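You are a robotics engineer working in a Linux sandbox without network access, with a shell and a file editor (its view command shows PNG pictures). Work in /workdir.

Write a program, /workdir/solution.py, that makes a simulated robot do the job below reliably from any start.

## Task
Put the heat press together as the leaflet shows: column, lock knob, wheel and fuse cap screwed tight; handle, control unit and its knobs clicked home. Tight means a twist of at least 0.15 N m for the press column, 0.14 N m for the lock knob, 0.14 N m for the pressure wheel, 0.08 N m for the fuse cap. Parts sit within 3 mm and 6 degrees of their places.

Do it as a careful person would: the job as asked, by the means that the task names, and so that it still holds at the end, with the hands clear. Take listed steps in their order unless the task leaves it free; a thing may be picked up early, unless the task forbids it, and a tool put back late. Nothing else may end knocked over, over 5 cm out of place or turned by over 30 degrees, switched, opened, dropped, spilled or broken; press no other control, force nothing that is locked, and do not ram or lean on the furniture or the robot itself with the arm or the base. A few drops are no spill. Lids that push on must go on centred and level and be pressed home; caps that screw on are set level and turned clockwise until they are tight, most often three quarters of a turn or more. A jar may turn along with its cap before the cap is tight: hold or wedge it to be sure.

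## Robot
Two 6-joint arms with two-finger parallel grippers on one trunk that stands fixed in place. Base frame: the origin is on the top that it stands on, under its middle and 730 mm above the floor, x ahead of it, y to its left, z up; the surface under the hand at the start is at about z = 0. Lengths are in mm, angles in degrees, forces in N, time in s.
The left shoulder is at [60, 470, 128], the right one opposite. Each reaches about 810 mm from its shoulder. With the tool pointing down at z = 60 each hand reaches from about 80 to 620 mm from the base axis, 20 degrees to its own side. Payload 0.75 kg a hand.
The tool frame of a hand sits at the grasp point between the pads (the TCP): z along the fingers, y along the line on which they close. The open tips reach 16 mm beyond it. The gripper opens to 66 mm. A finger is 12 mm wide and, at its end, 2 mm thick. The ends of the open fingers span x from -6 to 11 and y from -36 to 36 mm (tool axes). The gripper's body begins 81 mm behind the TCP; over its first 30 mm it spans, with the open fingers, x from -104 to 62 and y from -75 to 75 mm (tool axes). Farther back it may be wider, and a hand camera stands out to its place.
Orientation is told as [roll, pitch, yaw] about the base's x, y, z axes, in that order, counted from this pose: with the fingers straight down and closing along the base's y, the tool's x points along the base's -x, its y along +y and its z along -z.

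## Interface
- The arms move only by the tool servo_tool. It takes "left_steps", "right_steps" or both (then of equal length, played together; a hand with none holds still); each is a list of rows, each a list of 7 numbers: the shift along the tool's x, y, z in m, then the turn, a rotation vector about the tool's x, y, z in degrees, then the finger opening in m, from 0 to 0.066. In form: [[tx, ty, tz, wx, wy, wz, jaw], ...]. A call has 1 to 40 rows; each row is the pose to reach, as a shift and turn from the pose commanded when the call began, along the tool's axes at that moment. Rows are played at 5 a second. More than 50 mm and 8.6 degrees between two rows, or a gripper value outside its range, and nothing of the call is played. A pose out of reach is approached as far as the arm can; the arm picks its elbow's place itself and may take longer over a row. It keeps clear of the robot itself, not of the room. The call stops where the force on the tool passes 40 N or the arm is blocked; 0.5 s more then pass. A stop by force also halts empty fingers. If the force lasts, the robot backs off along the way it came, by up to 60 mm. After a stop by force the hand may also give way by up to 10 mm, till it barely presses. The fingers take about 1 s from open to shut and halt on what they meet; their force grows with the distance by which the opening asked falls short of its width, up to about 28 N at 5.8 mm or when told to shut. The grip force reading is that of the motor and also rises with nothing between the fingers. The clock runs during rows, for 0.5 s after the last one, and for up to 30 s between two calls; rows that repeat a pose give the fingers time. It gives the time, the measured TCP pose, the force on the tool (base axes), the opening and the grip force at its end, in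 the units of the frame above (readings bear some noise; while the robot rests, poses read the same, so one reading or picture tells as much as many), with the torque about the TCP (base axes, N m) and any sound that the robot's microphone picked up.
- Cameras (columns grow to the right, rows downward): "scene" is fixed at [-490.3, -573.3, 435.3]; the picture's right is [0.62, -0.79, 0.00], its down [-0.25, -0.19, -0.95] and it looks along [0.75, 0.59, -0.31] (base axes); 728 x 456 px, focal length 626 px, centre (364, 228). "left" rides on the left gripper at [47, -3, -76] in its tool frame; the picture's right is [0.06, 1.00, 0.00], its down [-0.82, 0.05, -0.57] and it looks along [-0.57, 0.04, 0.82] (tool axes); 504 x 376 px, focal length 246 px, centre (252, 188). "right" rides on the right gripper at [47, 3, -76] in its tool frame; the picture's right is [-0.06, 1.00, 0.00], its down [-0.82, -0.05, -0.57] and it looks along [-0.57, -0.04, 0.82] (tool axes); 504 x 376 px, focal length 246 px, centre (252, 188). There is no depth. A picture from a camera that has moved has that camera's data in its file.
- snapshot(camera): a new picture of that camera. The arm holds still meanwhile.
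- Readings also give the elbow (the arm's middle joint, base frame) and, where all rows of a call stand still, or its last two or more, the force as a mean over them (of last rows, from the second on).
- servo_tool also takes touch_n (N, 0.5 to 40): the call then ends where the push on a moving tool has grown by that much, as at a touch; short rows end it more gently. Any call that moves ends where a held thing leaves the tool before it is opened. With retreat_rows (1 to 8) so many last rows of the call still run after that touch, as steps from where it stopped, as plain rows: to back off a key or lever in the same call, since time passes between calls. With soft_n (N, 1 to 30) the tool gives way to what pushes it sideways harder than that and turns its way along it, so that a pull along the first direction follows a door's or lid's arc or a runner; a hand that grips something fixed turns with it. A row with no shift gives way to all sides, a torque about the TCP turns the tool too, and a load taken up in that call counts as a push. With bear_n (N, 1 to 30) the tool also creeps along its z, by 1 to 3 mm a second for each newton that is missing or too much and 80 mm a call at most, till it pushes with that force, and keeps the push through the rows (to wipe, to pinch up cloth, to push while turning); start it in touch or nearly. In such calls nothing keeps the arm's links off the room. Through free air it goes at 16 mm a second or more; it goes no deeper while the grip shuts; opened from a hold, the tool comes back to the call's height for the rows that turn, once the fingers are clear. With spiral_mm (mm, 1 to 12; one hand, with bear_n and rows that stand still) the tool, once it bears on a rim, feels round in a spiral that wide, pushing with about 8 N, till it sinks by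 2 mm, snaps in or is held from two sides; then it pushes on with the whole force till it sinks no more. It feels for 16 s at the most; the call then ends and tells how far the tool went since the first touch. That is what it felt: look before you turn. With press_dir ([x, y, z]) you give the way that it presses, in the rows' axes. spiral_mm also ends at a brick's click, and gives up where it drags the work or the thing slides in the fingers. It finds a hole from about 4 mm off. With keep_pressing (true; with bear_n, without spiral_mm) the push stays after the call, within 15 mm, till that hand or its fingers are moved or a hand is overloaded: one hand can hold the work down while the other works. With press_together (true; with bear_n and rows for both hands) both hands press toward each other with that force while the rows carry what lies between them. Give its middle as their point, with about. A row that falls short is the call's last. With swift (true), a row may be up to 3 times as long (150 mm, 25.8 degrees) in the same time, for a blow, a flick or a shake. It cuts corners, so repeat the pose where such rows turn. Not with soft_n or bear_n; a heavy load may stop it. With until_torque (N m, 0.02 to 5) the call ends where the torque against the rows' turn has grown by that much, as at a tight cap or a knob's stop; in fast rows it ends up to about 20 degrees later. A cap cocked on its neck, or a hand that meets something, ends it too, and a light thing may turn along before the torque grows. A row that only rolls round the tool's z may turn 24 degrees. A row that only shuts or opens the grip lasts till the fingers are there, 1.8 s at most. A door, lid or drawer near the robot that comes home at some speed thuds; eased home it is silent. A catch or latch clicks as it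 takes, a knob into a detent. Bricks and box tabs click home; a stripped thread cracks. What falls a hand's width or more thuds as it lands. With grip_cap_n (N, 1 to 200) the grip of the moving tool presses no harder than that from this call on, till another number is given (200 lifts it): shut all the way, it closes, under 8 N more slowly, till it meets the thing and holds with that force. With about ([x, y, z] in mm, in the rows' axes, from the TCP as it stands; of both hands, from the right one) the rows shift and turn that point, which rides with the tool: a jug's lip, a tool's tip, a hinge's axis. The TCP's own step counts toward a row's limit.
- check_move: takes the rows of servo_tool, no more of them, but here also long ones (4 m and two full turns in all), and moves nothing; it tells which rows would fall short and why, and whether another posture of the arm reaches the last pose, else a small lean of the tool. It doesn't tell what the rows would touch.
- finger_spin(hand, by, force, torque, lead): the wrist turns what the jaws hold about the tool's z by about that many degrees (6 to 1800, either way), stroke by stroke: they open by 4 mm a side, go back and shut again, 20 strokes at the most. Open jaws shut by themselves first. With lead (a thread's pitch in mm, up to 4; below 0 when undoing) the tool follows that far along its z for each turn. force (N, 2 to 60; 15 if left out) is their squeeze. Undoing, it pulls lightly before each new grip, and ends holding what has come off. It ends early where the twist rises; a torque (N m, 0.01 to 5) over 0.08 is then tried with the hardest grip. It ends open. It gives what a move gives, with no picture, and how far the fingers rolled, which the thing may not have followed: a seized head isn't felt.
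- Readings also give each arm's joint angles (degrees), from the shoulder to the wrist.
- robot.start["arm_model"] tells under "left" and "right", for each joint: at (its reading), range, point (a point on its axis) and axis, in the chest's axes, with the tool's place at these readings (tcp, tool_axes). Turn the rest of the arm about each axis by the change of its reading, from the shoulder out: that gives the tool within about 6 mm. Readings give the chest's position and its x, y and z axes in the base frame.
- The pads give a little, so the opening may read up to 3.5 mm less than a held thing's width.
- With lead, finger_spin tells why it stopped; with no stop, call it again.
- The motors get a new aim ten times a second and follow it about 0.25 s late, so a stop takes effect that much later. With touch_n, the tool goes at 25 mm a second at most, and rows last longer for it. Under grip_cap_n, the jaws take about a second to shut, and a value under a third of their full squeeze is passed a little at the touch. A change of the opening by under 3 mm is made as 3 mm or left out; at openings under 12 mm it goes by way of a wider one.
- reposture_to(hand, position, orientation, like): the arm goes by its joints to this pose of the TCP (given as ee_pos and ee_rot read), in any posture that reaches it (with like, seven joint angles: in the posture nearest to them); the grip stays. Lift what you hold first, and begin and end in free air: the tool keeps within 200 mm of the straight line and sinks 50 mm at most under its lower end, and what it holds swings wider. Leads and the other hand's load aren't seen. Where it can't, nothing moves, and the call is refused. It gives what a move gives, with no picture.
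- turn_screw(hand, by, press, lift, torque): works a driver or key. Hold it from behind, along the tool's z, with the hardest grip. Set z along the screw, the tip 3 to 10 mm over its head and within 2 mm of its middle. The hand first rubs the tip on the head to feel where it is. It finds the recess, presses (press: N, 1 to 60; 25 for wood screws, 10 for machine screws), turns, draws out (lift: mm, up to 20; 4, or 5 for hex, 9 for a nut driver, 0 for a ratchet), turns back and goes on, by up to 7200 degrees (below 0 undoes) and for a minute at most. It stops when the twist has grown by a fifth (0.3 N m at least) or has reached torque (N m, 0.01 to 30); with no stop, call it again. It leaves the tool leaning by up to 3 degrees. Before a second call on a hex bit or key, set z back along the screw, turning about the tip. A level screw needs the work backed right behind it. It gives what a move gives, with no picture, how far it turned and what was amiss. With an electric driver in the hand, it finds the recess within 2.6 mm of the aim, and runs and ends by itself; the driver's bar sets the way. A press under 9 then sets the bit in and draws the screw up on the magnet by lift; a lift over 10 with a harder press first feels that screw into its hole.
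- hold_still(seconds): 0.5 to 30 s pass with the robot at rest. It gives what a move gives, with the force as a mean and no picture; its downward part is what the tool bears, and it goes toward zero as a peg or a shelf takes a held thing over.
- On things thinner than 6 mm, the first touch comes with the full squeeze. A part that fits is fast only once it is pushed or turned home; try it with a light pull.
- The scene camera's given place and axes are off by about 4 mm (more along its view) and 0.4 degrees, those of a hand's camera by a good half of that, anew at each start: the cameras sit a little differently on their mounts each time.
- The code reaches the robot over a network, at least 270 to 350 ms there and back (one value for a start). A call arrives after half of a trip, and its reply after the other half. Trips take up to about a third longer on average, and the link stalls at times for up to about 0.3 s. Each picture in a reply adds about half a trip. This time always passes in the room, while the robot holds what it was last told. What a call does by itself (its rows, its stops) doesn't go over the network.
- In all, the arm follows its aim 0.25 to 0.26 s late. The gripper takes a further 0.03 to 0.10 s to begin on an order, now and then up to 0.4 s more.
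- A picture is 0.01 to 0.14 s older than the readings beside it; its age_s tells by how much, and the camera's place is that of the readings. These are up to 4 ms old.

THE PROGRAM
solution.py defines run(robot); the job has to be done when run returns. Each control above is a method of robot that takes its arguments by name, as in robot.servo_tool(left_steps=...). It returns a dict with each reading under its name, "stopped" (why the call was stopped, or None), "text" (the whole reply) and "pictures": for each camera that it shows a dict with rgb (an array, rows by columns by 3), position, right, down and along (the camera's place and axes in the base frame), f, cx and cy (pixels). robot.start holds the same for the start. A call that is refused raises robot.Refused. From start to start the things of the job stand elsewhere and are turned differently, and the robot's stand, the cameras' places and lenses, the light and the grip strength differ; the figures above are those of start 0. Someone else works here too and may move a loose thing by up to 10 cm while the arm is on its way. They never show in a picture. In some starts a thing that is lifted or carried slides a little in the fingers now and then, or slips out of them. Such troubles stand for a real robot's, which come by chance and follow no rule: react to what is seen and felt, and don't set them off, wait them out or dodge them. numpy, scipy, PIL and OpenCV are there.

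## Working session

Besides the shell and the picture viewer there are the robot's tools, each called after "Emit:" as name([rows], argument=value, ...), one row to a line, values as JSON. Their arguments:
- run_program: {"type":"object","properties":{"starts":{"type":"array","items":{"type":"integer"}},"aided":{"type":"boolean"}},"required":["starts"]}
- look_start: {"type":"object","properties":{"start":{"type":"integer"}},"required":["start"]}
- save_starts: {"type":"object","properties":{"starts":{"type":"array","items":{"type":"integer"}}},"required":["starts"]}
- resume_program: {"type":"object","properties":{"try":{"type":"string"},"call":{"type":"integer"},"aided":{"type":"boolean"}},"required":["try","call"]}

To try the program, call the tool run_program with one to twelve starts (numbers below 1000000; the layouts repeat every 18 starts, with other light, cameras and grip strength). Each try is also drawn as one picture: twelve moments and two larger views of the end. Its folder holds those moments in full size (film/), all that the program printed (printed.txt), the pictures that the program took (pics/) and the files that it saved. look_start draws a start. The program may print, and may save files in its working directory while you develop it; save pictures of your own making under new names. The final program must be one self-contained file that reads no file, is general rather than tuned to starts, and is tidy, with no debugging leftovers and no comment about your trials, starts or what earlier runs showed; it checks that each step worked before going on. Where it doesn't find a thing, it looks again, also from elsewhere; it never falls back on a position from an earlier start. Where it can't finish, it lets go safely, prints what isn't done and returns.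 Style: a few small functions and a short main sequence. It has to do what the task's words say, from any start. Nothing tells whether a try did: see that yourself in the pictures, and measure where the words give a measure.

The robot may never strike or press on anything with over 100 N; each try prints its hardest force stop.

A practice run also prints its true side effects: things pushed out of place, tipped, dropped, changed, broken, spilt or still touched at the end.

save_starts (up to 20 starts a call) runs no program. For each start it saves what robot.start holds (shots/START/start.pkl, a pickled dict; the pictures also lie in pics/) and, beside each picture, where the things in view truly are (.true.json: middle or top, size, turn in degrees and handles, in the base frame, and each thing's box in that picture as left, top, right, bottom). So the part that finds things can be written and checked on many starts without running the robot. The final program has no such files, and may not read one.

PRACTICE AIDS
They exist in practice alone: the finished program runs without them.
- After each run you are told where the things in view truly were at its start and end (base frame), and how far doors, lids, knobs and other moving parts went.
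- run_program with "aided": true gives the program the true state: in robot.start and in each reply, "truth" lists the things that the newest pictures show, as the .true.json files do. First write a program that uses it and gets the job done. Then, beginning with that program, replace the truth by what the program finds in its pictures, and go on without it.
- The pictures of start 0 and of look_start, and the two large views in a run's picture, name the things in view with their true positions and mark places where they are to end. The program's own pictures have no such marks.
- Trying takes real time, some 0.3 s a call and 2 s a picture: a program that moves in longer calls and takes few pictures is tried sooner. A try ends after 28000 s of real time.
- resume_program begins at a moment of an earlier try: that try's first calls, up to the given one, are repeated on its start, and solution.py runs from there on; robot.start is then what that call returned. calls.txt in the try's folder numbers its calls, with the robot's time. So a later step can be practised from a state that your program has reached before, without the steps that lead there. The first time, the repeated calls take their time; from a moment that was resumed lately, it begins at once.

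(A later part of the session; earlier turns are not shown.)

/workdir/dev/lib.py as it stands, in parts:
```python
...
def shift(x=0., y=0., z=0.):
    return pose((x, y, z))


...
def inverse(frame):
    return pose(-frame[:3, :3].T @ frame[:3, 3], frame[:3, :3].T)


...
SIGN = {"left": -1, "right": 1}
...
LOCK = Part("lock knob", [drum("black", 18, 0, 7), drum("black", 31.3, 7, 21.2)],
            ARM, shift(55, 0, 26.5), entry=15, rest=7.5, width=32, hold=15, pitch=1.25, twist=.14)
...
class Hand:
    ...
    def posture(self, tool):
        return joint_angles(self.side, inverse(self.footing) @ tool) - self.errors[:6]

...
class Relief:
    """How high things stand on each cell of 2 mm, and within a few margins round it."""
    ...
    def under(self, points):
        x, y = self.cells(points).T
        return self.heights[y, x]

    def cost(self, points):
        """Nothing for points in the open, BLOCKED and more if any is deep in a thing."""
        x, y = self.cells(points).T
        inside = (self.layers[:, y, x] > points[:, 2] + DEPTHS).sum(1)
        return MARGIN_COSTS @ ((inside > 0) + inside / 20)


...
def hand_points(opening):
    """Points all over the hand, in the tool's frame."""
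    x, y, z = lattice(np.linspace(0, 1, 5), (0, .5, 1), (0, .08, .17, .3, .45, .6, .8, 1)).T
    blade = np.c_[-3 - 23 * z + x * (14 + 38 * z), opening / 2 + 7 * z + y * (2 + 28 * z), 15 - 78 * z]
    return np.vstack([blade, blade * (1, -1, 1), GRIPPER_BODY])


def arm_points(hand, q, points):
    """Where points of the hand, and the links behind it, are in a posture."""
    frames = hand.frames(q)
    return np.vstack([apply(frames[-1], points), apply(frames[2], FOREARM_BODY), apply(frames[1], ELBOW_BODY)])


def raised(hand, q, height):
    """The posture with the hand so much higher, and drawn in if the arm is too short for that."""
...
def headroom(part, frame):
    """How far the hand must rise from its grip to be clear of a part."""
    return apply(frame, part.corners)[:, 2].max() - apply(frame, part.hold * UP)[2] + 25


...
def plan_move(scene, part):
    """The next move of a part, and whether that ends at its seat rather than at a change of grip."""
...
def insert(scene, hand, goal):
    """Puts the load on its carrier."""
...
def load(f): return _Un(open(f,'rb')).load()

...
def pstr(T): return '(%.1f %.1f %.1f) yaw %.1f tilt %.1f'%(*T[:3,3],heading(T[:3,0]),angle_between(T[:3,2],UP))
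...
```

```bash
cd /workdir && cat src/i_find* ; cat dev/e12.py dev/hooks.py dev/mk.sh dev/sum.sh dev/seg.sh dev/ed.py
```

```text
# ---------------------------------------------------------------- finding the parts

CHART_SIZE = (320, 620)
CHART_TO_TABLE = np.array([[2., 0, -40], [0, 2, -620], [0, 0, 1]])
CHART_CELLS = np.dstack([*np.indices(CHART_SIZE[::-1])[::-1], np.ones(CHART_SIZE[::-1])])
TELLING_COLOURS = ["teal", "black", "red", "blue", "orange", "gold", "wood"]
SEARCH_ORDER = [*TRAYS, ARM, PAD, HEAD, WHEEL, COLUMN, ROD, FUSE, TUBE, UNIT, PLATEN, TIME_KNOB, HEAT_KNOB,
                SPRING, GRIP, LOCK, CAP]       # what is found is no longer mistaken for a later one
FLOORS = [part.shape[0] for part in (BASE, *TRAYS)]


def colour_share(tints, colour):
    """From 0 to 1, how much rather each tint is this colour than another."""
    if colour not in TELLING_COLOURS:
        return 0 * tints[..., 0]
    light, red, blue = cv2.split(tints)
    likeness = [np.exp(-30 * np.sqrt((light - a) ** 2 + (red - b) ** 2 + (blue - c) ** 2))
                for a, b, c in tint([COLOURS[name] for name in (*TELLING_COLOURS, "pale")])]
    return likeness[TELLING_COLOURS.index(colour)] / sum(likeness)


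def unexplained(scene, view):
    """The pixels that show neither the fingers nor a thing that is known."""
    covered, to_camera = view.hidden.copy(), inverse(view.camera)
    for shape, frame in scene.placed():
        for solid in shape:
            corners = apply(to_camera @ frame, solid.corners)
            if corners[:, 2].min() > 20 and solid not in FLOORS:
                cv2.fillConvexPoly(covered, cv2.convexHull(view.pixels(corners).round().astype(np.int32)), 1)
    return 1 - covered


def chart(scene, views, height, colour):
    """What the views agree on in the level plane at a height: a colour, and the run of edges."""
    total, weights = 0, .3
    for view in views:
        lens = np.vstack([np.c_[view.focal * np.eye(2), view.centre], UP])
        plane = lens @ (inverse(view.camera) @ shift(z=height))[:3, [0, 1, 3]] @ CHART_TO_TABLE
        image, usable = (cv2.warpPerspective(each, np.linalg.inv(plane), CHART_SIZE)
                         for each in (view.image, unexplained(scene, view)))
        depth, tints = (CHART_CELLS @ plane[2]).astype(np.float32), tint(image)
        weight = cv2.erode(usable, np.ones((3, 3))) * (depth > 0) / (1 + np.square(depth / 450) ** 2)
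        dx, dy = (cv2.Sobel(tints, -1, *order) / 4 for order in ((1, 0), (0, 1)))
        xx, xy, yy = channel_sum(dx * dx), channel_sum(dx * dy), channel_sum(dy * dy)
        runs = [xx - yy, 2 * xy] / (xx + yy + 6e-4)
        total, weights = total + weight * [colour_share(tints, colour), *runs], weights + weight
    return total / weights


def stencils(outline):
    """The patterns that a thing with this outline leaves in the three layers of a chart."""
    half = int(norm(outline, axis=1).max() / 2) + 5
    inside = np.zeros((8 * half + 4,) * 2, np.float32)
    cv2.fillConvexPoly(inside, cv2.convexHull((2 * outline + 4 * half + 1.5).round().astype(np.int32)), 1)
    inside = cv2.resize(inside, None, fx=.25, fy=.25, interpolation=cv2.INTER_AREA)
    around = cv2.dilate(inside, cv2.getStructuringElement(cv2.MORPH_ELLIPSE, (7, 7))) - inside
    dy, dx = np.gradient(cv2.GaussianBlur(inside, (0, 0), .8))
    runs = np.array([dx * dx - dy * dy, 2 * dx * dy]) / (dx * dx + dy * dy).sum()
    return inside / inside.sum() - around / around.sum(), *runs


def likely_places(scene, views, shape, attitude, free):
    """Where and how turned a shape in some attitude matches the chart best, with the scores."""
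    main = max(shape, key=lambda solid: np.ptp(solid.corners, axis=0).prod())
    _, y, z = apply(attitude, main.corners).T
    layers = chart(scene, views, z[y > y.max() - .01].max() + 2, main.colour)
    corners = apply(attitude, np.vstack([solid.corners for solid in shape if solid.colour == main.colour]))
    radius = norm(corners[:, :2], axis=1).max()
    yaws = np.arange(0, 180, np.clip(220 // radius, 2, 15)) if radius > 1.1 * corners[:, 1].max() else [0]
    scores = np.array([sum(cv2.filter2D(layer, -1, stencil) for layer, stencil in
                           zip(layers, stencils(apply(turn(z=yaw), corners)[:, :2]))) for yaw in yaws])
    best = scores.max(0) * free
    peaks = (best == cv2.dilate(best, np.ones((15, 15)))) & (best > max(.25, .6 * best.max()))
    for row, column in sorted(zip(*np.nonzero(peaks)), key=lambda cell: -best[cell])[:4]:
        x, y, _ = CHART_TO_TABLE @ (column, row, 1)
        yield best[row, column], shift(x, y) @ turn(z=yaws[scores[:, row, column].argmax()])


def attitudes(scene, part):
    """The ways in which a part may rest on a level surface."""
    if part in scene.in_stand or part not in LEAFLET_ORDER:
        return [np.eye(4)]
    sides = [turn(y=90)] if part.turns > 4 else [turn(x=90), turn(x=-90)][:3 - part.turns]
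    lying = [side @ pose(-part.top / 2) for side in sides]
    return [np.eye(4)] + [shift(z=-apply(each, part.corners)[:, 2].min()) @ each for each in lying]


def guesses(scene, part, views):
    """Poses at which the views suggest a part, each with its score and its deviations."""
    relief, shape = Relief(scene), part.stand if part in scene.in_stand else part.shape
    free = (relief.under(CHART_CELLS.reshape(-1, 3) @ CHART_TO_TABLE.T) < 26).reshape(CHART_SIZE[::-1])
    for attitude in attitudes(scene, part):
        lying = attitude[2, 2] < .5
        for score, place in likely_places(scene, views, shape, attitude, free):
            under, around = (relief.under(apply(place, k * apply(attitude, part.corners))) for k in (.6, 1.15))
            floor = np.median([*under[under < 15], 5]) * (part in LEAFLET_ORDER)
            askew = part.turns > 4 and part not in scene.in_stand and np.ptp(around) > 3
            sigmas = (3, 3, 3, 7, 7, 4) if askew else (3, 3, .4, .2, .2, 4)
            ends = part.turns == 1 or (lying and not part.reversible)
            for yaw in range(0, 360, 90 if part is BASE else 180 if ends else 360):
                yield score * (.7 if lying else 1), shift(z=floor) @ place @ turn(z=yaw) @ attitude, sigmas


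def best_views(views, part, frame):
    """The views that show some of a part, the most telling first."""
    def worth(view):
        corners = apply(inverse(view.camera) @ frame, part.corners)
        return view.shows(view.pixels(corners)).mean() ** 2 / corners[:, 2].mean()

    return [view for view in sorted(views, key=worth, reverse=True) if worth(view) > 2e-4]


def locate(scene, part, views):
    """Finds a part in the views, wherever and however it rests. Tells whether it is there."""
    def merit(score, frame, sigmas):
        scene.put(part, frame, sigmas)
        fits = [scene.sight(view, part, learn=False) for view in best_views(views, part, frame)[:3]]
        quality = sum(each.quality * each.count for each in fits) / (sum(each.count for each in fits) + 20)
        judged(part, score, frame, quality)  #D
        stayed = any(norm(apply(frame, part.top / 2) - apply(each, part.top / 2)) < 10 for each in before)
        return quality * score * (quality > .45) * (1.6 if stayed else 1)

    before = [scene.poses.pop(part)] if part in scene.poses else []
    options = [*guesses(scene, part, views), *((.35, frame, (2, 2, .5, .5, .5, 2)) for frame in before)]
    options = [(merit(*guess), guess) for guess in options]
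    scene.poses.pop(part, None)
    best, guess = max(options, key=lambda option: option[0], default=(0, None))
    judged(part)  #D
    if best:
        scene.put(part, *guess[1:])
        for view in best_views(views, part, guess[1])[:3]:
            scene.sight(view, part)
    return best > 0


def look_from(scene, hand, tool):
    hand.jaw = 66
    travel(scene, hand, tool)
    return hand.look()


def survey(scene, swivel=0):
    """Views of the whole work area from high above."""
    postures = [np.array([waist, shoulder, elbow, 0, wrist, swivel]) for waist in (15, 45, 75)
                for shoulder, elbow, wrist in ((-11, 95, 116), (22, 62, 112))]
    return [look_from(scene, hand, hand.frames(q)[-1]) for hand in scene.hands for q in postures]


def close_views(scene, part):
    """Views of a part from nearby, each taken when it is asked for."""
    for hand, tool in viewpoints(scene, apply(scene.poses[part], part.top / 2), 125 + .6 * norm(part.size)):
        yield look_from(scene, hand, tool)


def inspect(scene, part, *others):
    """Sights a part from two sides, and the others along with it. Tells whether it is there."""
    sightings = 0
    for view in islice(close_views(scene, part), 4):
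        for other in others[::-1]:
            scene.sight(view, other)
        sightings += scene.sight(view, part).good
        if sightings == 2:
            break
    return sightings > 0


def calibration_views(scene, hand, target):
    """Views of a target with the wrist in very different postures."""
    views = []
    for lean, roll, spin in ((15, 0, 0), (10, 15, -70), (15, -10, -140), (30, -20, 0), (5, -15, 70), (15, 15, 140)):
        for more in range(0, 50, 5):
            tool = facing(hand, target, 270, lean + more, spin, roll)
            if comfortable(hand.posture(tool)) and tool[2, 3] > 160 and tool[0, 3] < 410:
                views.append(look_from(scene, hand, tool))
                break
    return views


def calibrate(scene, views):
    """Learns the arms' errors and the base's pose from views of it, in two passes."""
    prior = scene.covariance.copy()
    for view in views[::4]:
        scene.sight_fingers(view)
    if not locate(scene, BASE, views):
        return False
    for share in (.3, 1):
        scene.covariance = prior * share
        scene.put(BASE, scene.poses[BASE], (3, 3, .3, .1, .1, 1))
        for view in views[::4]:
            scene.sight_fingers(view)
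        found = [view.hand for view in best_views(views, BASE, scene.poses[BASE]) if scene.sight(view, BASE).good]
    return all(found.count(hand) > 2 for hand in scene.hands)


def find_all(scene):
    """Surveys the table, tunes the arms on the base and finds the trays and the loose parts."""
    for swivel in (0, 60, -60):
        views = survey(scene, swivel)
        scene.poses.pop(BASE, None)
        for _, frame, _ in islice(guesses(scene, BASE, views), 1):
            views += [view for hand in scene.hands[::-1] for view in calibration_views(scene, hand, frame[:3, 3])]
        if calibrate(scene, views):
            break
    else:
        raise Trouble("the base is not to be seen")
    scene.fixtures.append((LEAFLET, shift(y=scene.poses[BASE][1, 3])))
    surveyed(views)  #D
    for part in SEARCH_ORDER:
        locate(scene, part, views[:12])


def find(scene, part):
    """Makes sure from nearby where a part is; if it has gone, surveys the table for it."""
    for swivel in (0, 70, -70, 140, None):
        if part in scene.poses and locate(scene, part, list(islice(close_views(scene, part), 2))):
            return
        if swivel is not None:
            locate(scene, part, survey(scene, swivel))
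    raise Trouble(f"the {part.name} is not to be seen")


RESUME=None
def guarded(f,*a):
    try: f(*a); return True
    except Exception:
        import traceback; P(traceback.format_exc()[-900:])
def run(robot):
    robot,scene=begin(robot,RESUME); t0=_time.time()
    if not RESUME:
        if not guarded(find_all,scene): return
        for h in scene.hands: P(h.errors)
        checkpoint(scene,'found')
    for part in LEAFLET_ORDER:
        if part in scene.fitted: continue
        if not guarded(persist,scene,install,part): break
        if part in (LOCK,CAP) and not guarded(persist,scene,square_head): break
        checkpoint(scene,part.name+' real %d cpu %d'%(_time.time()-t0,_time.process_time()))
    else: P('ALL DONE')
    guarded(persist,scene,back_off); import resource; P("RSS",resource.getrusage(0).ru_maxrss//1024)
# ======== dev hooks (not part of the final program)
import pickle as _pk, time as _time, os as _os
np.set_printoptions(suppress=True,linewidth=220,precision=2)
_out=None
def P(*a):
    global _out
    if _out is None: _out=open('out.txt','w')
    print(*a,file=_out,flush=True)
class Rec:
    def __init__(s,r): s._r=r; s.start=r.start; s.Refused=r.Refused; s.n=0; s.log=[('start',{},r.start)]; s.truth={t['name']:t for t in r.start.get('truth') or []}
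    def __getattr__(s,k):
        f=getattr(s._r,k)
        def g(**kw):
            s.n+=1
            try: d=f(**kw)
            except s.Refused as e: P('   REFUSED',s.n,k,str(e)[:300]); raise
            s.truth.update({t['name']:t for t in d.get('truth') or []})
            x=[l for l in d['text'].split('\n') if not l.startswith(('right_','left_','chest','left joints','right joints','truth','time_s','taken','stops so far'))]
            if x: P('   [%d %s t=%s]'%(s.n,k,d.get('time_s')),' / '.join(x)[:400])
            return d
        return g
    def __reduce__(s): return (dict,())
    def dump(s): _pk.dump(s.log,open('rec.pkl','wb'))
def tpose(robot,name):
    t=robot.truth[name]; return shift(t['centre'][0],t['centre'][1],t['foot_top_z'][0])@turn(z=t['yaw'])
def tstr(robot,name):
    t=robot.truth.get(name); return t and '%s %s yaw %s tilt %s z %s'%(name,t['centre'],t['yaw'],t['tilt'],t['foot_top_z'])
def overlay(view,items,s=2,crop=(0,0,504,260),others=(),text=''):
    im=view.image*(1-.5*(cv2.morphologyEx(view.hidden,cv2.MORPH_GRADIENT,np.ones((2,2)))[...,None]*np.array([-4,1,1])))
    im=cv2.resize(np.clip(im,0,255).astype(np.uint8),None,fx=s,fy=s,interpolation=cv2.INTER_CUBIC); C=inverse(view.camera)
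    for i,(shape,T) in enumerate(items):
        o=visible_outline(view,shape,C@T,[(a,C@b) for a,b in list(others)+items[:i]+items[i+1:]])
        if len(o.points)<2: continue
        g,sc=nearest_edges(view,o,1.5)
        for uv,a,b in zip(o.pixels,g,sc): cv2.circle(im,tuple(np.round(((uv+.5)*s-.5)*8).astype(int).tolist()),6,(0,255,0) if b>.25 and abs(a)<1 else (255,0,255),-1,cv2.LINE_AA,3)
    im=im[int(crop[1]*s):int(crop[3]*s),int(crop[0]*s):int(crop[2]*s)].copy()
    if text: cv2.rectangle(im,(0,0),(7*len(text),13),(0,0,0),-1); cv2.putText(im,text,(1,10),0,.38,(255,255,0))
    return im
def sheet(ims,cols=2,out='view/m.png'):
    ims=list(ims)
    while len(ims)%cols: ims.append(ims[0]*0)
    cv2.imwrite(out,np.vstack([np.hstack(ims[i:i+cols]) for i in range(0,len(ims),cols)])[...,::-1])
def _vget(s): d=dict(s.__dict__); d['image']=np.clip(d['image']*.85+.5,0,255).astype(np.uint8); return d
def _vset(s,d): s.__dict__.update(d); s.image=d['image'].astype(np.float32)/np.float32(.85)
View.__getstate__=_vget; View.__setstate__=_vset
class _Pk(_pk.Pickler):
    def persistent_id(s,o): return o.__name__ if isinstance(o,type) and globals().get(o.__name__) is o and o.__module__==View.__module__ else None
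class _Un(_pk.Unpickler):
    def persistent_load(s,n): return globals()[n]
def save(o,f): _Pk(open(f,'wb')).dump(o)
def load(f): return _Un(open(f,'rb')).load()

_T={'base':'heat press base'}; _shots=[]; _robot=[None]
def truepose(part):
    t=_robot[0].truth.get(_T.get(part.name,part.name))
    if t is None: return None
    if t['tilt']>60: return pose(t['centre'])@turn(y=90)@pose(-part.top/2)
    return shift(t['centre'][0],t['centre'][1],sum(t['foot_top_z'])/2-t['size'][2]/2)@turn(z=t['yaw']+(90 if part in(ARM,UNIT) else 0))
def pstr(T): return '(%.1f %.1f %.1f) yaw %.1f tilt %.1f'%(*T[:3,3],heading(T[:3,0]),angle_between(T[:3,2],UP))
def seen(scene,view,part,guess,result,what='see'):
    r=_robot[0]; t=r.truth.get(_T.get(part.name,part.name)); T=scene.poses.get(part,result.pose)
    tr=' err %s tilt %s/%.1f'%(np.round(apply(T,(0,0,t['size'][2]/2))-t['centre'],1),t['tilt'],angle_between(T[:3,2],UP)) if t else ''
    P(' %d %s %s q%.2f n%d d%s%s'%(r.n,what,part.name,result.quality,result.count,np.round(to_twist(inverse(guess)@result.pose),1),tr))
    _os.makedirs('o',exist_ok=True)
    cv2.imwrite('o/%04d_%s_%s.jpg'%(r.n,what,part.name.split()[-1]),overlay(view,[(scene.shape(part),result.pose)],1.5,(0,0,504,300),text='%d %s %s %.2f'%(r.n,what,part.name,result.quality))[...,::-1])
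def _pid(s,o):
    if isinstance(o,Part): return 'part:'+o.name
    return o.__name__ if isinstance(o,type) and globals().get(o.__name__) is o and o.__module__==View.__module__ else None
_Pk.persistent_id=_pid
_Un.persistent_load=lambda s,n: next(p for p in PARTS if p.name==n[5:]) if n.startswith('part:') else globals()[n]
def checkpoint(scene,tag):
    r=_robot[0]; P('== CHECKPOINT',tag,'call',r.n); _os.makedirs('ck',exist_ok=True); save((scene,r.truth,r.n),'ck/%d.pkl'%r.n)
def begin(robot,resume=None):
    robot=_robot[0]=Rec(robot)
    if not resume: return robot,Scene(robot)
    scene,robot.truth,robot.n=load('/workdir/runs/%s/ck/%d.pkl'%resume)
    for h in scene.hands: h.robot=robot; h.__dict__.setdefault('trim',np.zeros(6))
    return robot,scene

def played(h,rows):
    with open('plays.txt','a') as f: print(_robot[0].n,SIGN[h.side],PARTS.index(h.load) if h.load else 0,*np.round(np.r_[rows[max(len(rows)-5,0)],rows[-1],h.q,h.force,h.torque],3),file=f)
_ms=[]
def settling(miss,k,tol):
    if k==0: _ms.clear()
    _ms.append('%.1f'%norm(miss))
    if norm(miss)<tol and k>0 or k==7: P('   settle',*_ms)
_tw=[]
def twisting(h,end):
    _tw.append('%.2f/%.1f'%(-h.torque@h.tool[:3,2],abs(h.command[5]-h.q[5])))
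    if end: P('   %d twist'%_robot[0].n,*_tw,'w',h.width); _tw.clear()
def tmiss(part):
    a,b=truepose(part),truepose(part.carrier)
    return '' if a is None or b is None else 'TRUE miss %s'%(a-b@part.seat)[:3,3].round(1)
_jd=[]
def judged(part,score=None,frame=None,quality=None):
    if score is not None: return _jd.append((quality*score,score,quality,frame))
    P(' %d locate %s:'%(_robot[0].n,part.name),' | '.join('%.2f s%.2f q%.2f (%.0f %.0f) %s%.0f'%(m,s,q,*apply(T,part.top/2)[:2],'U' if T[2,2]>.5 else 'L',heading(T[:3,0] if T[2,2]>.5 else T[:3,2])) for m,s,q,T in sorted(_jd,key=lambda j:-j[0])[:3])); _jd.clear()
def surveyed(views): save((views[:12],views[12:],_robot[0].truth),'survey.pkl')
#!/bin/bash
# usage: dev/mk.sh [dev files...]  -> solution.py = src/* + hooks + files ; always refreshes dev/lib.py (src + hooks)
cd /workdir; cat src/*.py dev/hooks.py > dev/lib.py; cat dev/lib.py "$@" > solution.py; python3 -m py_compile solution.py
#!/bin/bash
cd /workdir; date
for d in runs/$1*; do echo "--- $d: $(grep -c CHECKPOINT $d/out.txt) ck, $(grep CHECKPOINT $d/out.txt | tail -1 | cut -c15-)"; grep -E "^(!!|ALL|[A-Za-z<].*(Error|Trouble))|stopped|REFUSED|travel risk|heard: [^s]" $d/out.txt | sed 's/(the readings are.*//; s/the force on the tool passed its limit/force/' | cut -c1-130 | head -${2:-8}; done
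#!/bin/bash
# dev/seg.sh RUN 'start pattern' 'end pattern' [grep -E filter] : first such segment, compact
awk -v a="$2" -v b="$3" '$0~a{p=1} p{print} p&&$0~b{exit}' /workdir/runs/$1/out.txt | grep -E "${4:-.}" | sed 's/  */ /g; s/\[ /[/g; s/ \]/]/g; s/-0\. /0 /g; s/-0\.\]/0]/g; s/\. / /g; s/\.\]/]/g' | cut -c1-${5:-150}
import re
def sub(f,*pairs):
    p='/workdir/'+(f if '/' in f else __import__('glob').glob('src/'+f+'_*.py',root_dir='/workdir')[0]); s=open(p).read()
    for a,b in zip(pairs[::2],pairs[1::2]):
        assert a in s,(f,a); s=s.replace(a,b)
    open(p,'w').write(s)
def fn(f,new):
    """replace a def (top level or method) by name"""
    p='/workdir/'+(f if '/' in f else __import__('glob').glob('src/'+f+'_*.py',root_dir='/workdir')[0]); s=open(p).read()
    new=new.strip('\n'); ind,name=re.match(r'( *)def (\w+)',new).groups()
    m=re.search(r'^%sdef %s\(.*?\n(?=\n*^ {0,%d}\S|\n*\Z)'%(ind,name,len(ind)),s,re.S|re.M); assert m,name
    open(p,'w').write(s[:m.start()]+new+'\n'+s[m.end():])
```

```bash
cd /workdir && dev/seg.sh 032_start20 'CHECKPOINT handle rod' 'CHECKPOINT control unit' '!!|###|travel|CHECK|peck|seated|push|press|home|locate' 170
```

```text
== CHECKPOINT handle rod real 2166 cpu 122 call 717
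 722 locate handle grip: 0.53 s0.83 q0.64 (268 -306) L104 | 0.39 s0.83 q0.48 (268 -306) L-76 | 0.21 s0.35 q0.61 (277 -317) L102
##### handle grip right cost 88 lean 50 True
 peck 0 stuck at 1.0 [2.06 1.19 2] [3.2 2 11.1]
 push 4 [1.3 4.4 10.7] [-0.56 -1.05 -0.29] [-0.01 -0.14 0.14 0.21 0.21 0.19] [0 0.49 0.45 0.27 0.96 0]
 push 8 [4.8 14 18.9] [-0.9 -1.89 -0.24] [0.01 -0.21 0.05 0.17 0.7 0.46] [-0.01 0.97 0.91 0.53 1.92 0]
 push 12 [3 11.8 18.6] [-2.14 -3.08 -1.42] [-0.09 -0.33 0.21 1.23 1.04 -0.6] [-0.01 1.46 1.36 0.8 2.87 0.01]
 seated? True [-1.16 0.43 2.24 0.24 -0.28 0] handle grip [274.0, 42.0, 220.0] yaw -139.0 tilt 0 z [197.0, 243.0] TRUE miss [0 0 0]
== CHECKPOINT handle grip real 2271 cpu 126 call 753
 757 locate control unit: 0.36 s0.42 q0.84 (428 -164) U-3 | 0.30 s0.35 q0.85 (427 -170) U0 | 0.19 s0.42 q0.46 (428 -164) U177
##### control unit right cost 93 lean 0 [145 -60 0]
 779 locate control unit: 0.28 s0.35 q0.79 (145 -59) U90 | 0.26 s0.34 q0.78 (144 -58) U90 | 0.15 s0.34 q0.43 (144 -58) U-90
##### control unit left cost 20 lean 0 True
 travel risk 2040.37625 1994.64375
!!!!! TROUBLE 792 the left hand has no free way
 travel risk 497.27125 452.84625
 818 locate control unit: 0.28 s0.35 q0.80 (144 -60) U90 | 0.28 s0.35 q0.79 (145 -60) U90 | 0.16 s0.35 q0.45 (144 -60) U-90
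##### control unit left cost 20 lean 0 True
 travel risk 2093.81 2062.04625
!!!!! TROUBLE 828 the left hand has no free way
 travel risk 185.28 142.64000000000001
 846 locate control unit: 0.31 s0.38 q0.81 (142 -62) U90 | 0.28 s0.35 q0.80 (144 -61) U89 | 0.17 s0.38 q0.45 (142 -62) U-90
##### control unit left cost 20 lean 0 True
 travel risk 2098.6175000000003 2062.20375
!!!!! TROUBLE 855 the left hand has no free way
 travel risk 238.34500000000003 224.05750000000003
 873 locate control unit: 0.31 s0.38 q0.81 (140 -60) U90 | 0.29 s0.35 q0.82 (143 -61) U89 | 0.18 s0.38 q0.47 (140 -60) U-90
##### control unit left cost 20 lean 0 True
 travel risk 727.3312500000001 680.1850000000001
 peck 0 stuck at 0.1 [0.9 -0.59 1.07] [9.8 -13.7 2.2]
 push 4 [0.6 -1.5 9] [-0.1 0 -0.09] [-0.03 0.02 -0.03 0.09 0.04 -0.04] [0 0.46 0.29 0.07 -0.02 0]
 push 8 [2.4 -3.1 15.9] [-0.09 0 -0.18] [-0.04 -0.05 0.12 0.13 -0.13 -0.06] [0 0.92 0.58 0.14 -0.04 0]
 push 12 [2.4 -3.1 19.2] [-0.2 0 -0.3] [0.02 -0.01 0.08 0 -0.07 0.02] [-0.01 1.37 0.88 0.21 -0.06 0]
 push 16 [8.5 -10.1 24.4] [-0.3 0.2 -1.08] [-0.04 -0.07 0.33 0.13 -0.32 -0.05] [-0.01 1.83 1.17 0.28 -0.08 0]
 seated? True [0.03 0.32 0.31 0.59 0.25 0.36] control unit [392.0, 60.0, 42.0] yaw 18.0 tilt 0 z [13.0, 70.0] TRUE miss [-0.8 0.2 0]
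== CHECKPOINT control unit real 2642 cpu 167 call 902
```

```bash
cd /workdir && dev/seg.sh 032_start20 'CHECKPOINT control unit' 'RSS' '.' 170 | head -90
```

```text
== CHECKPOINT control unit real 2642 cpu 167 call 902
 907 locate fuse: 0.94 s1.36 q0.69 (380 -324) U0 | 0.24 s0.35 q0.68 (387 -330) U0
 907 see fuse q0.86 n72 d[-0.1 0.6 0.1 0 0 -1.5] err [1.9 3.6 0.3] tilt 0/0.0
 907 see fuse q0.71 n71 d[0.3 -0.6 1 0 0 -0.1] err [2 3.4 0.2] tilt 0/0.0
##### fuse right cost 98 lean 40 True
 909 see fuse q0.53 n39 d[-0.1 -0.1 -1.2 0 0 0] err [2 3.4 0.2] tilt 0/0.0
 settle 1.7 0.9
 settle 1.7 0.4
 915 see fuse q0.58 n44 d[0.5 -0.1 1.4 0 0 0] err [2.1 3.4 0.2] tilt 0/0.0
 at grasp [-0.25 0.08 -0.66 0.03 0.42 -0.57]
 width 4.8
 918 load fuse q0.00 n0 d[0 0 0 0 0 0] err [0.6 3 0] tilt 1/0.5
 920 load fuse q0.00 n0 d[0 0 0 0 0 0] err [0.6 4.2 0.4] tilt 1/0.4
 920 see base q0.98 n109 d[0.9 -0.9 0.6 0.1 0 0.3] err [0.3 3.4 -0.5] tilt 0/0.1
 920 see control unit q0.90 n154 d[-0.1 -0.1 0.5 0.1 0 0] err [0.7 3.4 -0.2] tilt 0/0.0
 settle 1.1 0.7 1.3 0.8 0.6 1.0 0.8 0.9
 dipped to 4.9/-0.5 [2.25 0.84 4.91]
 peck 0 stuck at 4.9 [2.25 0.84 29.41] [13 12.8 16.2]
 935 load fuse q0.00 n6 d[0 0 0 0 0 0] err [-0.5 4.8 -0.3] tilt 1/0.9
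 935 see base q0.98 n107 d[0.1 0 0.1 0.1 0 0.2] err [0.3 3.5 -0.5] tilt 0/0.1
 935 see control unit q0.93 n184 d[0.3 0.1 0.2 0 -0.1 0] err [0.7 3.4 -0.2] tilt 0/0.1
 settle 1.0 1.2 1.8 0.0
 dipped to 0.3/-1.1 [0.14 1.81 0.32]
 peck 1 stuck at -1.1 [0.03 1.56 23.37] [13.2 16.1 5.3]
 push 4 [-1.8 4.4 6.4] [-0.66 -0.52 -2.03] [0.26 -0.2 0.42 -0.97 -0.31 -0.41] [-0.01 0.56 0.38 -2.57 0.33 0]
 push 8 [6.7 15.1 14.6] [0.24 -3.67 -4.53] [0.42 -0.46 0.72 -2.76 -0.16 -0.45] [-0.01 1.12 0.76 -5.15 0.67 0]
 push 12 [2.3 15.1 16.8] [0.15 -4.56 -6.01] [0.91 -0.6 0.57 -5.04 -0.13 -0.34] [-0.02 1.67 1.13 -7.72 1 0]
 953 see base q0.92 n62 d[0.3 -0.6 0.2 0 0 0] err [0.7 3 -0.5] tilt 0/0.1
 953 see control unit q0.83 n352 d[0.1 -0.1 -0.2 -0.1 0.1 0] err [1 3.1 -0.3] tilt 0/0.0
 953 see fuse q0.71 n13 d[-0.5 -0.3 2.5 0.1 0 0] err [1.6 1.2 -3.4] tilt 9/5.2
 955 see base q0.89 n202 d[-0.4 0 0.5 0 0 0.1] err [0.6 3 -0.5] tilt 0/0.1
 955 see control unit q0.82 n312 d[0.1 -0.5 -0.7 -0.2 0.1 0] err [0.9 3.1 -0.4] tilt 0/0.2
 955 see fuse q0.72 n17 d[0.8 0.3 -1.8 0.1 0 0] err [1.5 1.2 -3.7] tilt 9/5.2
 seated? True [-5.35 -1.21 16.28 -3.72 3.65 0.12] fuse [381.0, 94.0, 71.0] yaw -176.0 tilt 9 z [55.0, 87.0] TRUE miss [0.8 -2.2 20]
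!!!!! TROUBLE 955 the fuse does not sit in its place
 962 locate fuse: 0.14 s0.35 q0.39 (382 95) U-70 | 0.07 s0.33 q0.22 (504 -350) L91 | 0.07 s0.33 q0.22 (506 -310) L91
 987 locate fuse: 0.18 s0.42 q0.43 (320 -52) L13 | 0.12 s0.42 q0.27 (414 -28) L13 | 0.08 s0.41 q0.19 (362 -46) L13
 1013 locate fuse: 0.09 s0.38 q0.24 (418 -28) L13 | 0.04 s0.31 q0.14 (254 -62) U0 | 0.04 s0.38 q0.10 (174 88) L104
 1039 locate fuse: 0.17 s0.40 q0.43 (422 118) L104 | 0.15 s0.41 q0.37 (382 178) L13 | 0.14 s0.41 q0.34 (282 -72) L13
 1065 locate fuse: 0.09 s0.32 q0.27 (252 -104) L0 | 0.07 s0.32 q0.23 (184 -302) L91 | 0.00 s0.34 q0.00 (504 -278) L91
!!!!! TROUBLE 1065 the fuse is not to be seen
 1093 locate fuse: 0.20 s0.41 q0.49 (320 -52) L13 | 0.13 s0.42 q0.30 (364 -44) L13 | 0.08 s0.42 q0.19 (412 -30) L13
 1093 see fuse q0.88 n25 d[-76.7 -30.5 0.5 -3.2 0 0] err [-60.9 -140.6 -55.3] tilt 9/90.0
 1093 see fuse q0.00 n0 d[0 0 0 0 0 0] err [-60.9 -140.6 -55.3] tilt 9/90.0
 1093 see fuse q0.00 n0 d[0 0 0 0 0 0] err [-60.9 -140.6 -55.3] tilt 9/90.0
ion.py", line 1533, in find
 if part in scene.poses and locate(scene, part, list(islice(close_views(scene, part), 2))):
 ~~~~~~^^^^^^^^^^^^^^^^^^^^^^^^^^^^^^^^^^^^^^^^^^^^^^^^^^^^^^^^
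 File "solution.py", line 1442, in locate
 options = [*guesses(scene, part, views), *((.35, frame, (2, 2, .5, .5, .5, 2)) for frame in before)]
 ^^^^^^^^^^^^^^^^^^^^^^^^^^^^^^^^^^^^^^^^^^^^^^^^^^^^^^^^^^^^^^^^^^^^^^^^^^^^^^^^^^^^^^^^^^
 File "solution.py", line 1412, in guesses
 for score, place in likely_places(scene, views, shape, attitude, free):
 ~~~~~~~~~~~~~^^^^^^^^^^^^^^^^^^^^^^^^^^^^^^^^^^^^^
 File "solution.py", line 1389, in likely_places
 zip(layers, stencils(apply(turn(z=yaw), corners)[:, :2]))) for yaw in yaws])
 ~~~^^^^^^^^^^^^^^^^^^^^^^^^^^^^^^^^^^^^^^^^^^^^^^^^^^^^^^
TypeError: 'float' object is not iterable
RSS 315
```

```bash
cd /workdir && grep -n "CHECKPOINT\|TROUBLE\|#####" runs/032_start32/out.txt | cut -c1-110; dev/seg.sh 032_start32 '##### handle rod' 'TROUBLE' 'load|peck|dipped|###|settle|heard|travel' 150 | head -70
```

```text
111:== CHECKPOINT found call 49
115:##### press column left cost 0 lean 0 True
147:== CHECKPOINT press column real 555 cpu 69 call 168
151:##### spacer tube left cost 14 lean 0 True
172:== CHECKPOINT spacer tube real 661 cpu 74 call 217
176:##### lower platen left cost 440 lean 0 True
196:== CHECKPOINT lower platen real 734 cpu 80 call 249
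200:##### silicone pad left cost 14 lean 0 True
218:== CHECKPOINT silicone pad real 799 cpu 86 call 278
222:##### heater head left cost 29 lean 10 True
239:== CHECKPOINT heater head real 872 cpu 93 call 312
243:##### coil spring left cost 57 lean 10 True
263:== CHECKPOINT coil spring real 975 cpu 96 call 358
267:##### press arm left cost 13 lean 0 True
298:== CHECKPOINT press arm real 1093 cpu 107 call 411
302:##### pressure wheel right cost 10 lean 0 True
340:== CHECKPOINT pressure wheel real 1538 cpu 112 call 532
344:##### lock knob left cost 39 lean 10 True
346:!!!!! TROUBLE 537 the left hand has no free way
350:##### lock knob left cost 39 lean 10 True
352:!!!!! TROUBLE 542 the left hand has no free way
356:##### lock knob left cost 39 lean 10 True
358:!!!!! TROUBLE 547 the left hand has no free way
362:##### lock knob left cost 39 lean 10 True
364:!!!!! TROUBLE 552 the left hand has no free way
368:##### lock knob left cost 39 lean 10 True
437:== CHECKPOINT lock knob real 2245 cpu 133 call 746
441:##### handle rod right cost 37 lean 20 True
520:!!!!! TROUBLE 961 the handle rod does not go into its place
522:!!!!! TROUBLE 965 the handle rod is not between the fingers
530:##### handle rod right cost 584 lean 80 True
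532:!!!!! TROUBLE 1002 the fingers do not get down round the handle rod
536:##### handle rod right cost 552 lean 80 True
538:!!!!! TROUBLE 1011 the handle rod is not where it was
542:##### handle rod right cost 584 lean 70 True
544:!!!!! TROUBLE 1022 the fingers do not get down round the handle rod
##### handle rod right cost 37 lean 20 True
 759 load handle rod q0.69 n64 d[-1.7 -0.6 0 -0.6 1.4 -0.1] err [-8.5 1.7 23.4] tilt 1/1.9
 761 load handle rod q0.59 n67 d[-0.3 -0.2 0 -0.4 0.3 -0.1] err [-8.4 1.3 21.9] tilt 1/0.8
 settle 1.1 0.3
 [765 servo_tool t=1836.6] heard: snap
 dipped to 20.1/11.0 [1.69 -0.38 20.08]
 peck 0 stuck at 20.1 [1.69 -0.39 21.07] [-5.8 -13.2 5.1]
 769 load handle rod q0.56 n69 d[-0.2 0.7 0 0.3 0.1 0.1] err [-8.5 0.9 22.2] tilt 1/0.2
 settle 3.6 1.5 1.1 1.0 1.3 1.3 1.5 1.2
 dipped to 20.1/14.1 [1.12 -0.94 20.05]
 peck 1 stuck at 20.1 [0.71 -1.33 21.04] [0.3 -1.7 18.2]
 789 load handle rod q0.51 n68 d[-0.4 0.3 0 0.3 0.3 0] err [-9.4 0.2 22.5] tilt 1/1.9
 settle 3.6 1.7 1.7 1.6 1.6 1.6 1.6 1.1
 dipped to 19.9/14.1 [0.91 -1.56 19.92]
 peck 2 stuck at 19.9 [0.98 -0.8 20.91] [-2.3 -8.7 11.3]
 806 load handle rod q0.54 n68 d[-0.4 0 0 0 0.3 0] err [-8.7 0.1 21.9] tilt 1/1.6
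 settle 3.0 0.9 0.9 0.8 0.8 0.7 0.7 0.7
 dipped to 20.0/13.9 [0.98 -0.82 19.97]
 peck 3 stuck at 20.0 [1.56 -1.59 20.96] [-1.8 -4.8 15.5]
 824 load handle rod q0.50 n69 d[-0.5 0.4 0 0.4 0.4 0.1] err [-8.4 -0.2 21.6] tilt 1/2.4
 settle 3.3 1.4 1.4 0.9 1.1 0.8 0.8 1.0
 dipped to 20.0/14.0 [1.7 -0.78 19.99]
 peck 4 stuck at 20.0 [0.61 -0.6 20.98] [0.2 -0.4 15.4]
 842 load handle rod q0.57 n69 d[-0.3 -0.1 0 0 0.2 0] err [-8.3 0.7 22.1] tilt 1/1.1
 settle 3.5 2.1 1.8 1.8 1.8 1.6 1.7 1.6
 dipped to 20.1/14.0 [0.72 -1.37 20.12]
 peck 5 stuck at 20.1 [1.76 -0.72 21.11] [-7.1 -16.3 5.9]
 860 load handle rod q0.47 n69 d[-0.6 0.2 0 0.2 0.5 0] err [-8.3 -0.5 22.5] tilt 1/2.3
 settle 1.0 0.3
 dipped to 19.9/14.1 [1.41 0.71 19.95]
 peck 6 stuck at 19.9 [1.07 -0.6 20.94] [-6.1 -15.3 1.5]
 872 load handle rod q0.61 n69 d[-0.3 0 0 0 0.3 0] err [-8.8 0.7 22.3] tilt 1/0.9
 settle 5.0 2.6 2.6 2.7 2.7 2.7 2.7 2.4
 dipped to 20.3/13.9 [1.49 -2.96 20.26]
 peck 7 stuck at 20.3 [0.82 -1.68 21.25] [-3.8 -8.5 11.5]
 890 load handle rod q0.44 n70 d[-0.5 0.2 0 0.1 0.4 0] err [-9.2 -0.1 22.1] tilt 1/2.9
 settle 2.6 1.9 1.0 1.1 1.0 0.8 1.0 0.9
 dipped to 20.3/14.3 [0.39 0.13 20.33]
 peck 8 stuck at 20.3 [1.85 -0.41 21.32] [0.8 1.7 16.7]
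 910 load handle rod q0.56 n71 d[-0.6 0.6 0 0.5 0.6 0.1] err [-9.1 0 22.8] tilt 2/0.9
 settle 2.5 1.7 1.9 1.6 1.5 1.2 1.0 0.8
 dipped to 20.5/14.3 [1.18 0.43 20.49]
 peck 9 stuck at 20.5 [-0.34 -0.21 21.48] [-5.6 -13.5 1.4]
 928 load handle rod q0.55 n70 d[-0.2 -0.8 0 -0.6 0.1 -0.1] err [-8.8 0.8 23] tilt 1/0.8
 settle 6.0 3.3 3.2 3.4 3.8 4.4 4.9 5.2
 dipped to 20.8/14.5 [1.42 -6.59 20.79]
 peck 10 stuck at 20.8 [2.16 -5.02 21.79] [-7.6 -17.8 2.8]
 946 load handle rod q0.25 n70 d[-0.1 1.1 0 0.7 0.1 0.1] err [-9.5 -0.5 23] tilt 1/5.5
 settle 1.4 1.1 1.3 0.9 0.2
 dipped to 20.6/14.8 [0.89 1.66 20.56]
 peck 11 stuck at 20.6 [1.44 -0.09 21.55] [-5.9 -11.7 4.7]
```

```bash
cd /workdir && sed -n 437,452p runs/032_start32/out.txt | sed 's/  */ /g' | cut -c1-150; sed -n 340,348p runs/032_start32/out.txt | sed 's/  */ /g' | cut -c1-150; ls runs/032_start32/o | grep -E "^07(5|6)"; python3 dev/mont.py runs/032_start32/o/075[2-9]*rod.jpg runs/032_start32/o/0761_load* -c 2
```

```text
== CHECKPOINT lock knob real 2245 cpu 133 call 746
 750 locate handle rod: 0.89 s1.16 q0.77 (452 -334) U0 | 0.27 s0.35 q0.78 (453 -335) U0
 750 see handle rod q0.82 n65 d[ 0.7 0.3 -2.3 -0.1 -0.1 0.7] err [-7.9 1.1 0.6] tilt 0/0.1
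 750 see handle rod q0.91 n66 d[ 0.1 -0.1 -1.1 0. -0. -0.2] err [-7.9 1.2 0.6] tilt 0/0.1
##### handle rod right cost 37 lean 20 True
 752 see handle rod q0.80 n85 d[ 0.3 -0.3 -1.2 -0. -0. -0.1] err [-7.9 1.1 0.5] tilt 0/0.1
 756 see handle rod q0.78 n160 d[ 0.4 -0.1 -0.6 -0.1 -0. -0.2] err [-7.9 1.1 0.5] tilt 0/0.1
 at grasp [ 0.27 1.44 0.8 -0.43 0.62 -0.01]
 width 8.9
 759 load handle rod q0.69 n64 d[-1.7 -0.6 -0. -0.6 1.4 -0.1] err [-8.5 1.7 23.4] tilt 1/1.9
 761 load handle rod q0.59 n67 d[-0.3 -0.2 0. -0.4 0.3 -0.1] err [-8.4 1.3 21.9] tilt 1/0.8
 761 see base q0.96 n195 d[ 0.6 0.4 -0.4 -0. 0.1 0. ] err [-8.5 1.3 -0.2] tilt 0/0.1
 761 see press arm q0.74 n61 d[-0.1 0.3 -0.1 0. 0. -0. ] err [-8.2 0.7 0.9] tilt 0/0.2
 settle 1.1 0.3
 [765 servo_tool t=1836.6] heard: snap
 dipped to 20.1/11.0 [ 1.69 -0.38 20.08]
== CHECKPOINT pressure wheel real 1538 cpu 112 call 532
 536 locate lock knob: 0.71 s1.06 q0.67 (154 -132) U0 | 0.24 s0.35 q0.67 (155 -131) U0 | 0.18 s0.59 q0.31 (150 -132) L11
 536 see lock knob q0.80 n63 d[ 0.6 1.7 -0.4 -0. -0. -0.8] err [-8.6 1.4 -0.5] tilt 0/0.0
 536 see lock knob q0.76 n61 d[ 0.4 0. -0.8 0. 0. 0.3] err [-8.3 1.4 -0.7] tilt 0/0.0
##### lock knob left cost 39 lean 10 True
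 travel risk 8389.17125 4083.69125
!!!!! TROUBLE 537 the left hand has no free way
 541 locate lock knob: 0.78 s1.10 q0.71 (154 -132) U0 | 0.25 s0.35 q0.71 (155 -131) U-0 | 0.25 s0.68 q0.36 (150 -132) L180
 541 see lock knob q0.75 n62 d[ 0.6 1.1 -0.3 0. -0. 0.1] err [-8.5 0.9 -0.5] tilt 0/0.0
0750_see_rod.jpg
0752_see_rod.jpg
0756_see_rod.jpg
0759_load_rod.jpg
0761_load_rod.jpg
0761_see_arm.jpg
0761_see_base.jpg
0769_load_rod.jpg
0769_see_arm.jpg
0769_see_base.jpg
```

View /workdir/view/m.png

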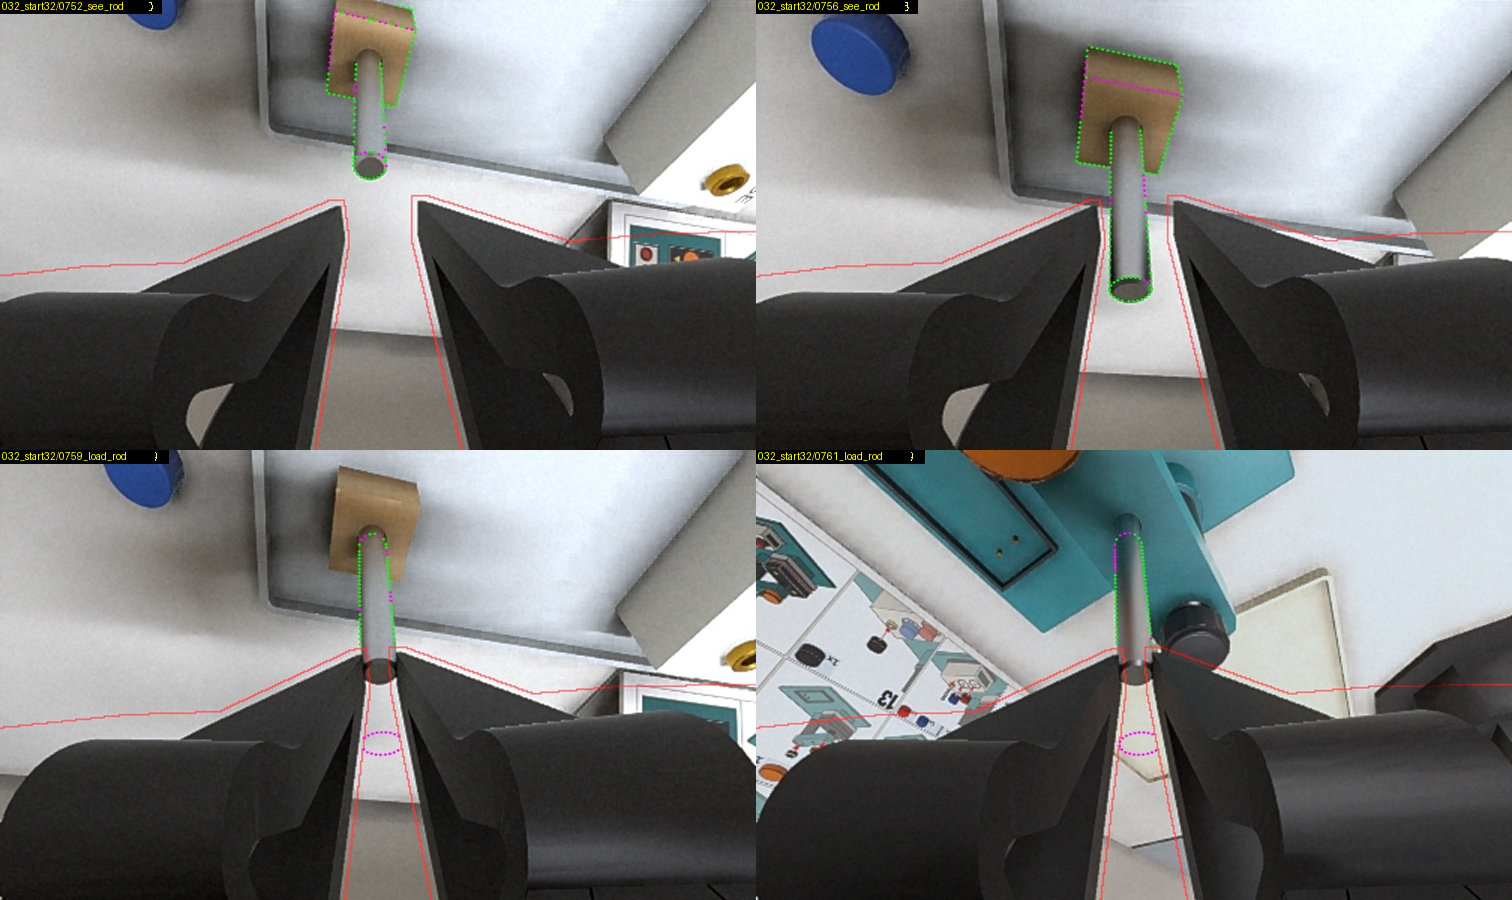

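```bash
cd /workdir && cat > /tmp/nf.py <<'E'
import sys; sys.path.insert(0,'dev')
import lib; from lib import *
lib.P=print
def plays(run):
    return np.loadtxt('/workdir/runs/%s/plays.txt'%run)
scene,truth,n=load('/workdir/runs/032_start32/ck/532.pkl')
pl=plays('032_start32')
for r in pl[(pl[:,0]>=530)&(pl[:,0]<=560)]: print(r[:3],r[15:21])
L,R=scene.hands
for h in scene.hands:
    r=pl[(pl[:,0]<=537)&(pl[:,1]==SIGN[h.side])][-1]; h.q=r[15:21]; print(h.side,h.q,pstr(h.tool))
plan,final=plan_move(scene,LOCK)
tool=shift(z=headroom(LOCK,plan.source))@plan.source@inverse(plan.grasp)
print(plan.hand.side,pstr(tool),L.posture(tool))
rel=Relief(scene); pts=hand_points(66)
for name,q in (('start',L.q),('goal',L.posture(tool))):
    for hgt in (0,30,70,120,190,280):
        t=raised(L,q,hgt); p=arm_points(L,t,pts); c=rel.cost(p); bad=p[rel.under(p)>p[:,2]]
        print(name,hgt,t,c,bad[:2])
E
python3 /tmp/nf.py
```

```text
[531.   1.   0.] [ 61.85  34.75  35.13   0.28 110.58 -38.65]
[533.   1.   0.] [ 71.86   5.49 112.1    0.58  62.58 -39.51]
[535.   1.   0.] [ 71.61   5.17 112.93   0.42  62.08  50.41]
[537.   1.   0.] [ -0.92 -19.7  104.65   1.1   95.91  -7.8 ]
[538.   1.   0.] [ 72.03   5.72 112.31   0.61  62.36  -9.46]
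[540.   1.   0.] [ 71.7    4.64 113.67   0.54  61.87  80.45]
[542.   1.   0.] [ -0.64 -19.65 104.51   0.93  95.78  -7.75]
[543.   1.   0.] [ 72.39   5.84 112.32   0.51  62.22  -9.24]
[545.   1.   0.] [ 71.79   4.71 113.33   0.65  62.16  80.48]
[547.   1.   0.] [ -0.18 -20.62 105.13   0.95  96.01  -7.08]
[548.   1.   0.] [ 72.13   5.78 111.74   0.41  62.75  -9.36]
[550.   1.   0.] [ 71.86   4.67 113.58   0.64  62.05  80.56]
[552.   1.   0.] [ -0.62 -20.04 104.97   1.01  95.81  -7.72]
[553.   1.   0.] [ 72.37   5.8  111.86   0.61  62.73  -9.12]
[555.   1.   0.] [ 71.86   4.81 113.43   0.41  62.02  80.57]
[557.   1.   0.] [ -0.1  -20.75 105.53   1.05  95.76  -7.1 ]
[559.  -1.   0.] [  82.09   51.66   41.41   -4.36   77.17 -162.19]
left [ -0.04 -20.31 104.34   0.25  95.48  -5.31] (301.8 469.7 260.3) yaw -179.9 tilt 179.6
right [ -0.92 -19.7  104.65   1.1   95.91  -7.8 ] (302.2 -469.5 258.6) yaw 180.0 tilt 179.6
left (151.4 -127.0 54.8) yaw -44.8 tilt 170.0 [  82.77   54.11   37.27   -6.61   80.38 -146.86]
start 0 [ -0.04 -20.31 104.34   0.25  95.48  -5.31] 0.0 []
start 30 [ -0.04 -19.45  97.82   0.25 101.15  -5.29] 0.0 []
start 70 [ -0.04 -17.43  88.13   0.26 108.82  -5.25] 0.0 []
start 120 [ -0.04 -13.31  73.85   0.28 118.98  -5.2 ] 0.0 []
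start 190 [ -0.04  -3.11  46.72   0.35 125.    -5.08] 0.0 []
start 280 [ -0.04  -3.11  46.72   0.35 125.    -5.08] 0.0 []
goal 0 [  82.77   54.11   37.27   -6.61   80.38 -146.86] 1.875 []
goal 30 [  82.77   51.12   37.27   -6.56   83.35 -147.21] 39.65 []
goal 70 [  82.77   47.06   37.27   -6.52   87.38 -147.67] 1429.975 [[ 51.39 -17.86 243.41]
 [ 43.51 -25.82 243.41]]
goal 120 [  82.77   41.85   37.27   -6.52   92.56 -148.27] 2023.3 [[ 54.23  -2.77 253.88]
 [ 49.31   2.13 293.27]]
goal 190 [  82.77   34.15   37.27   -6.62  100.21 -149.15] 2262.9 [[ 45.39  23.57 297.99]
 [ 42.21  26.75 323.6 ]]
goal 280 [  82.77   23.17   37.27   -6.99  111.12 -150.5 ] 1665.75 [[ 56.07   2.46 402.97]
 [ 53.76   4.78 421.68]]
```

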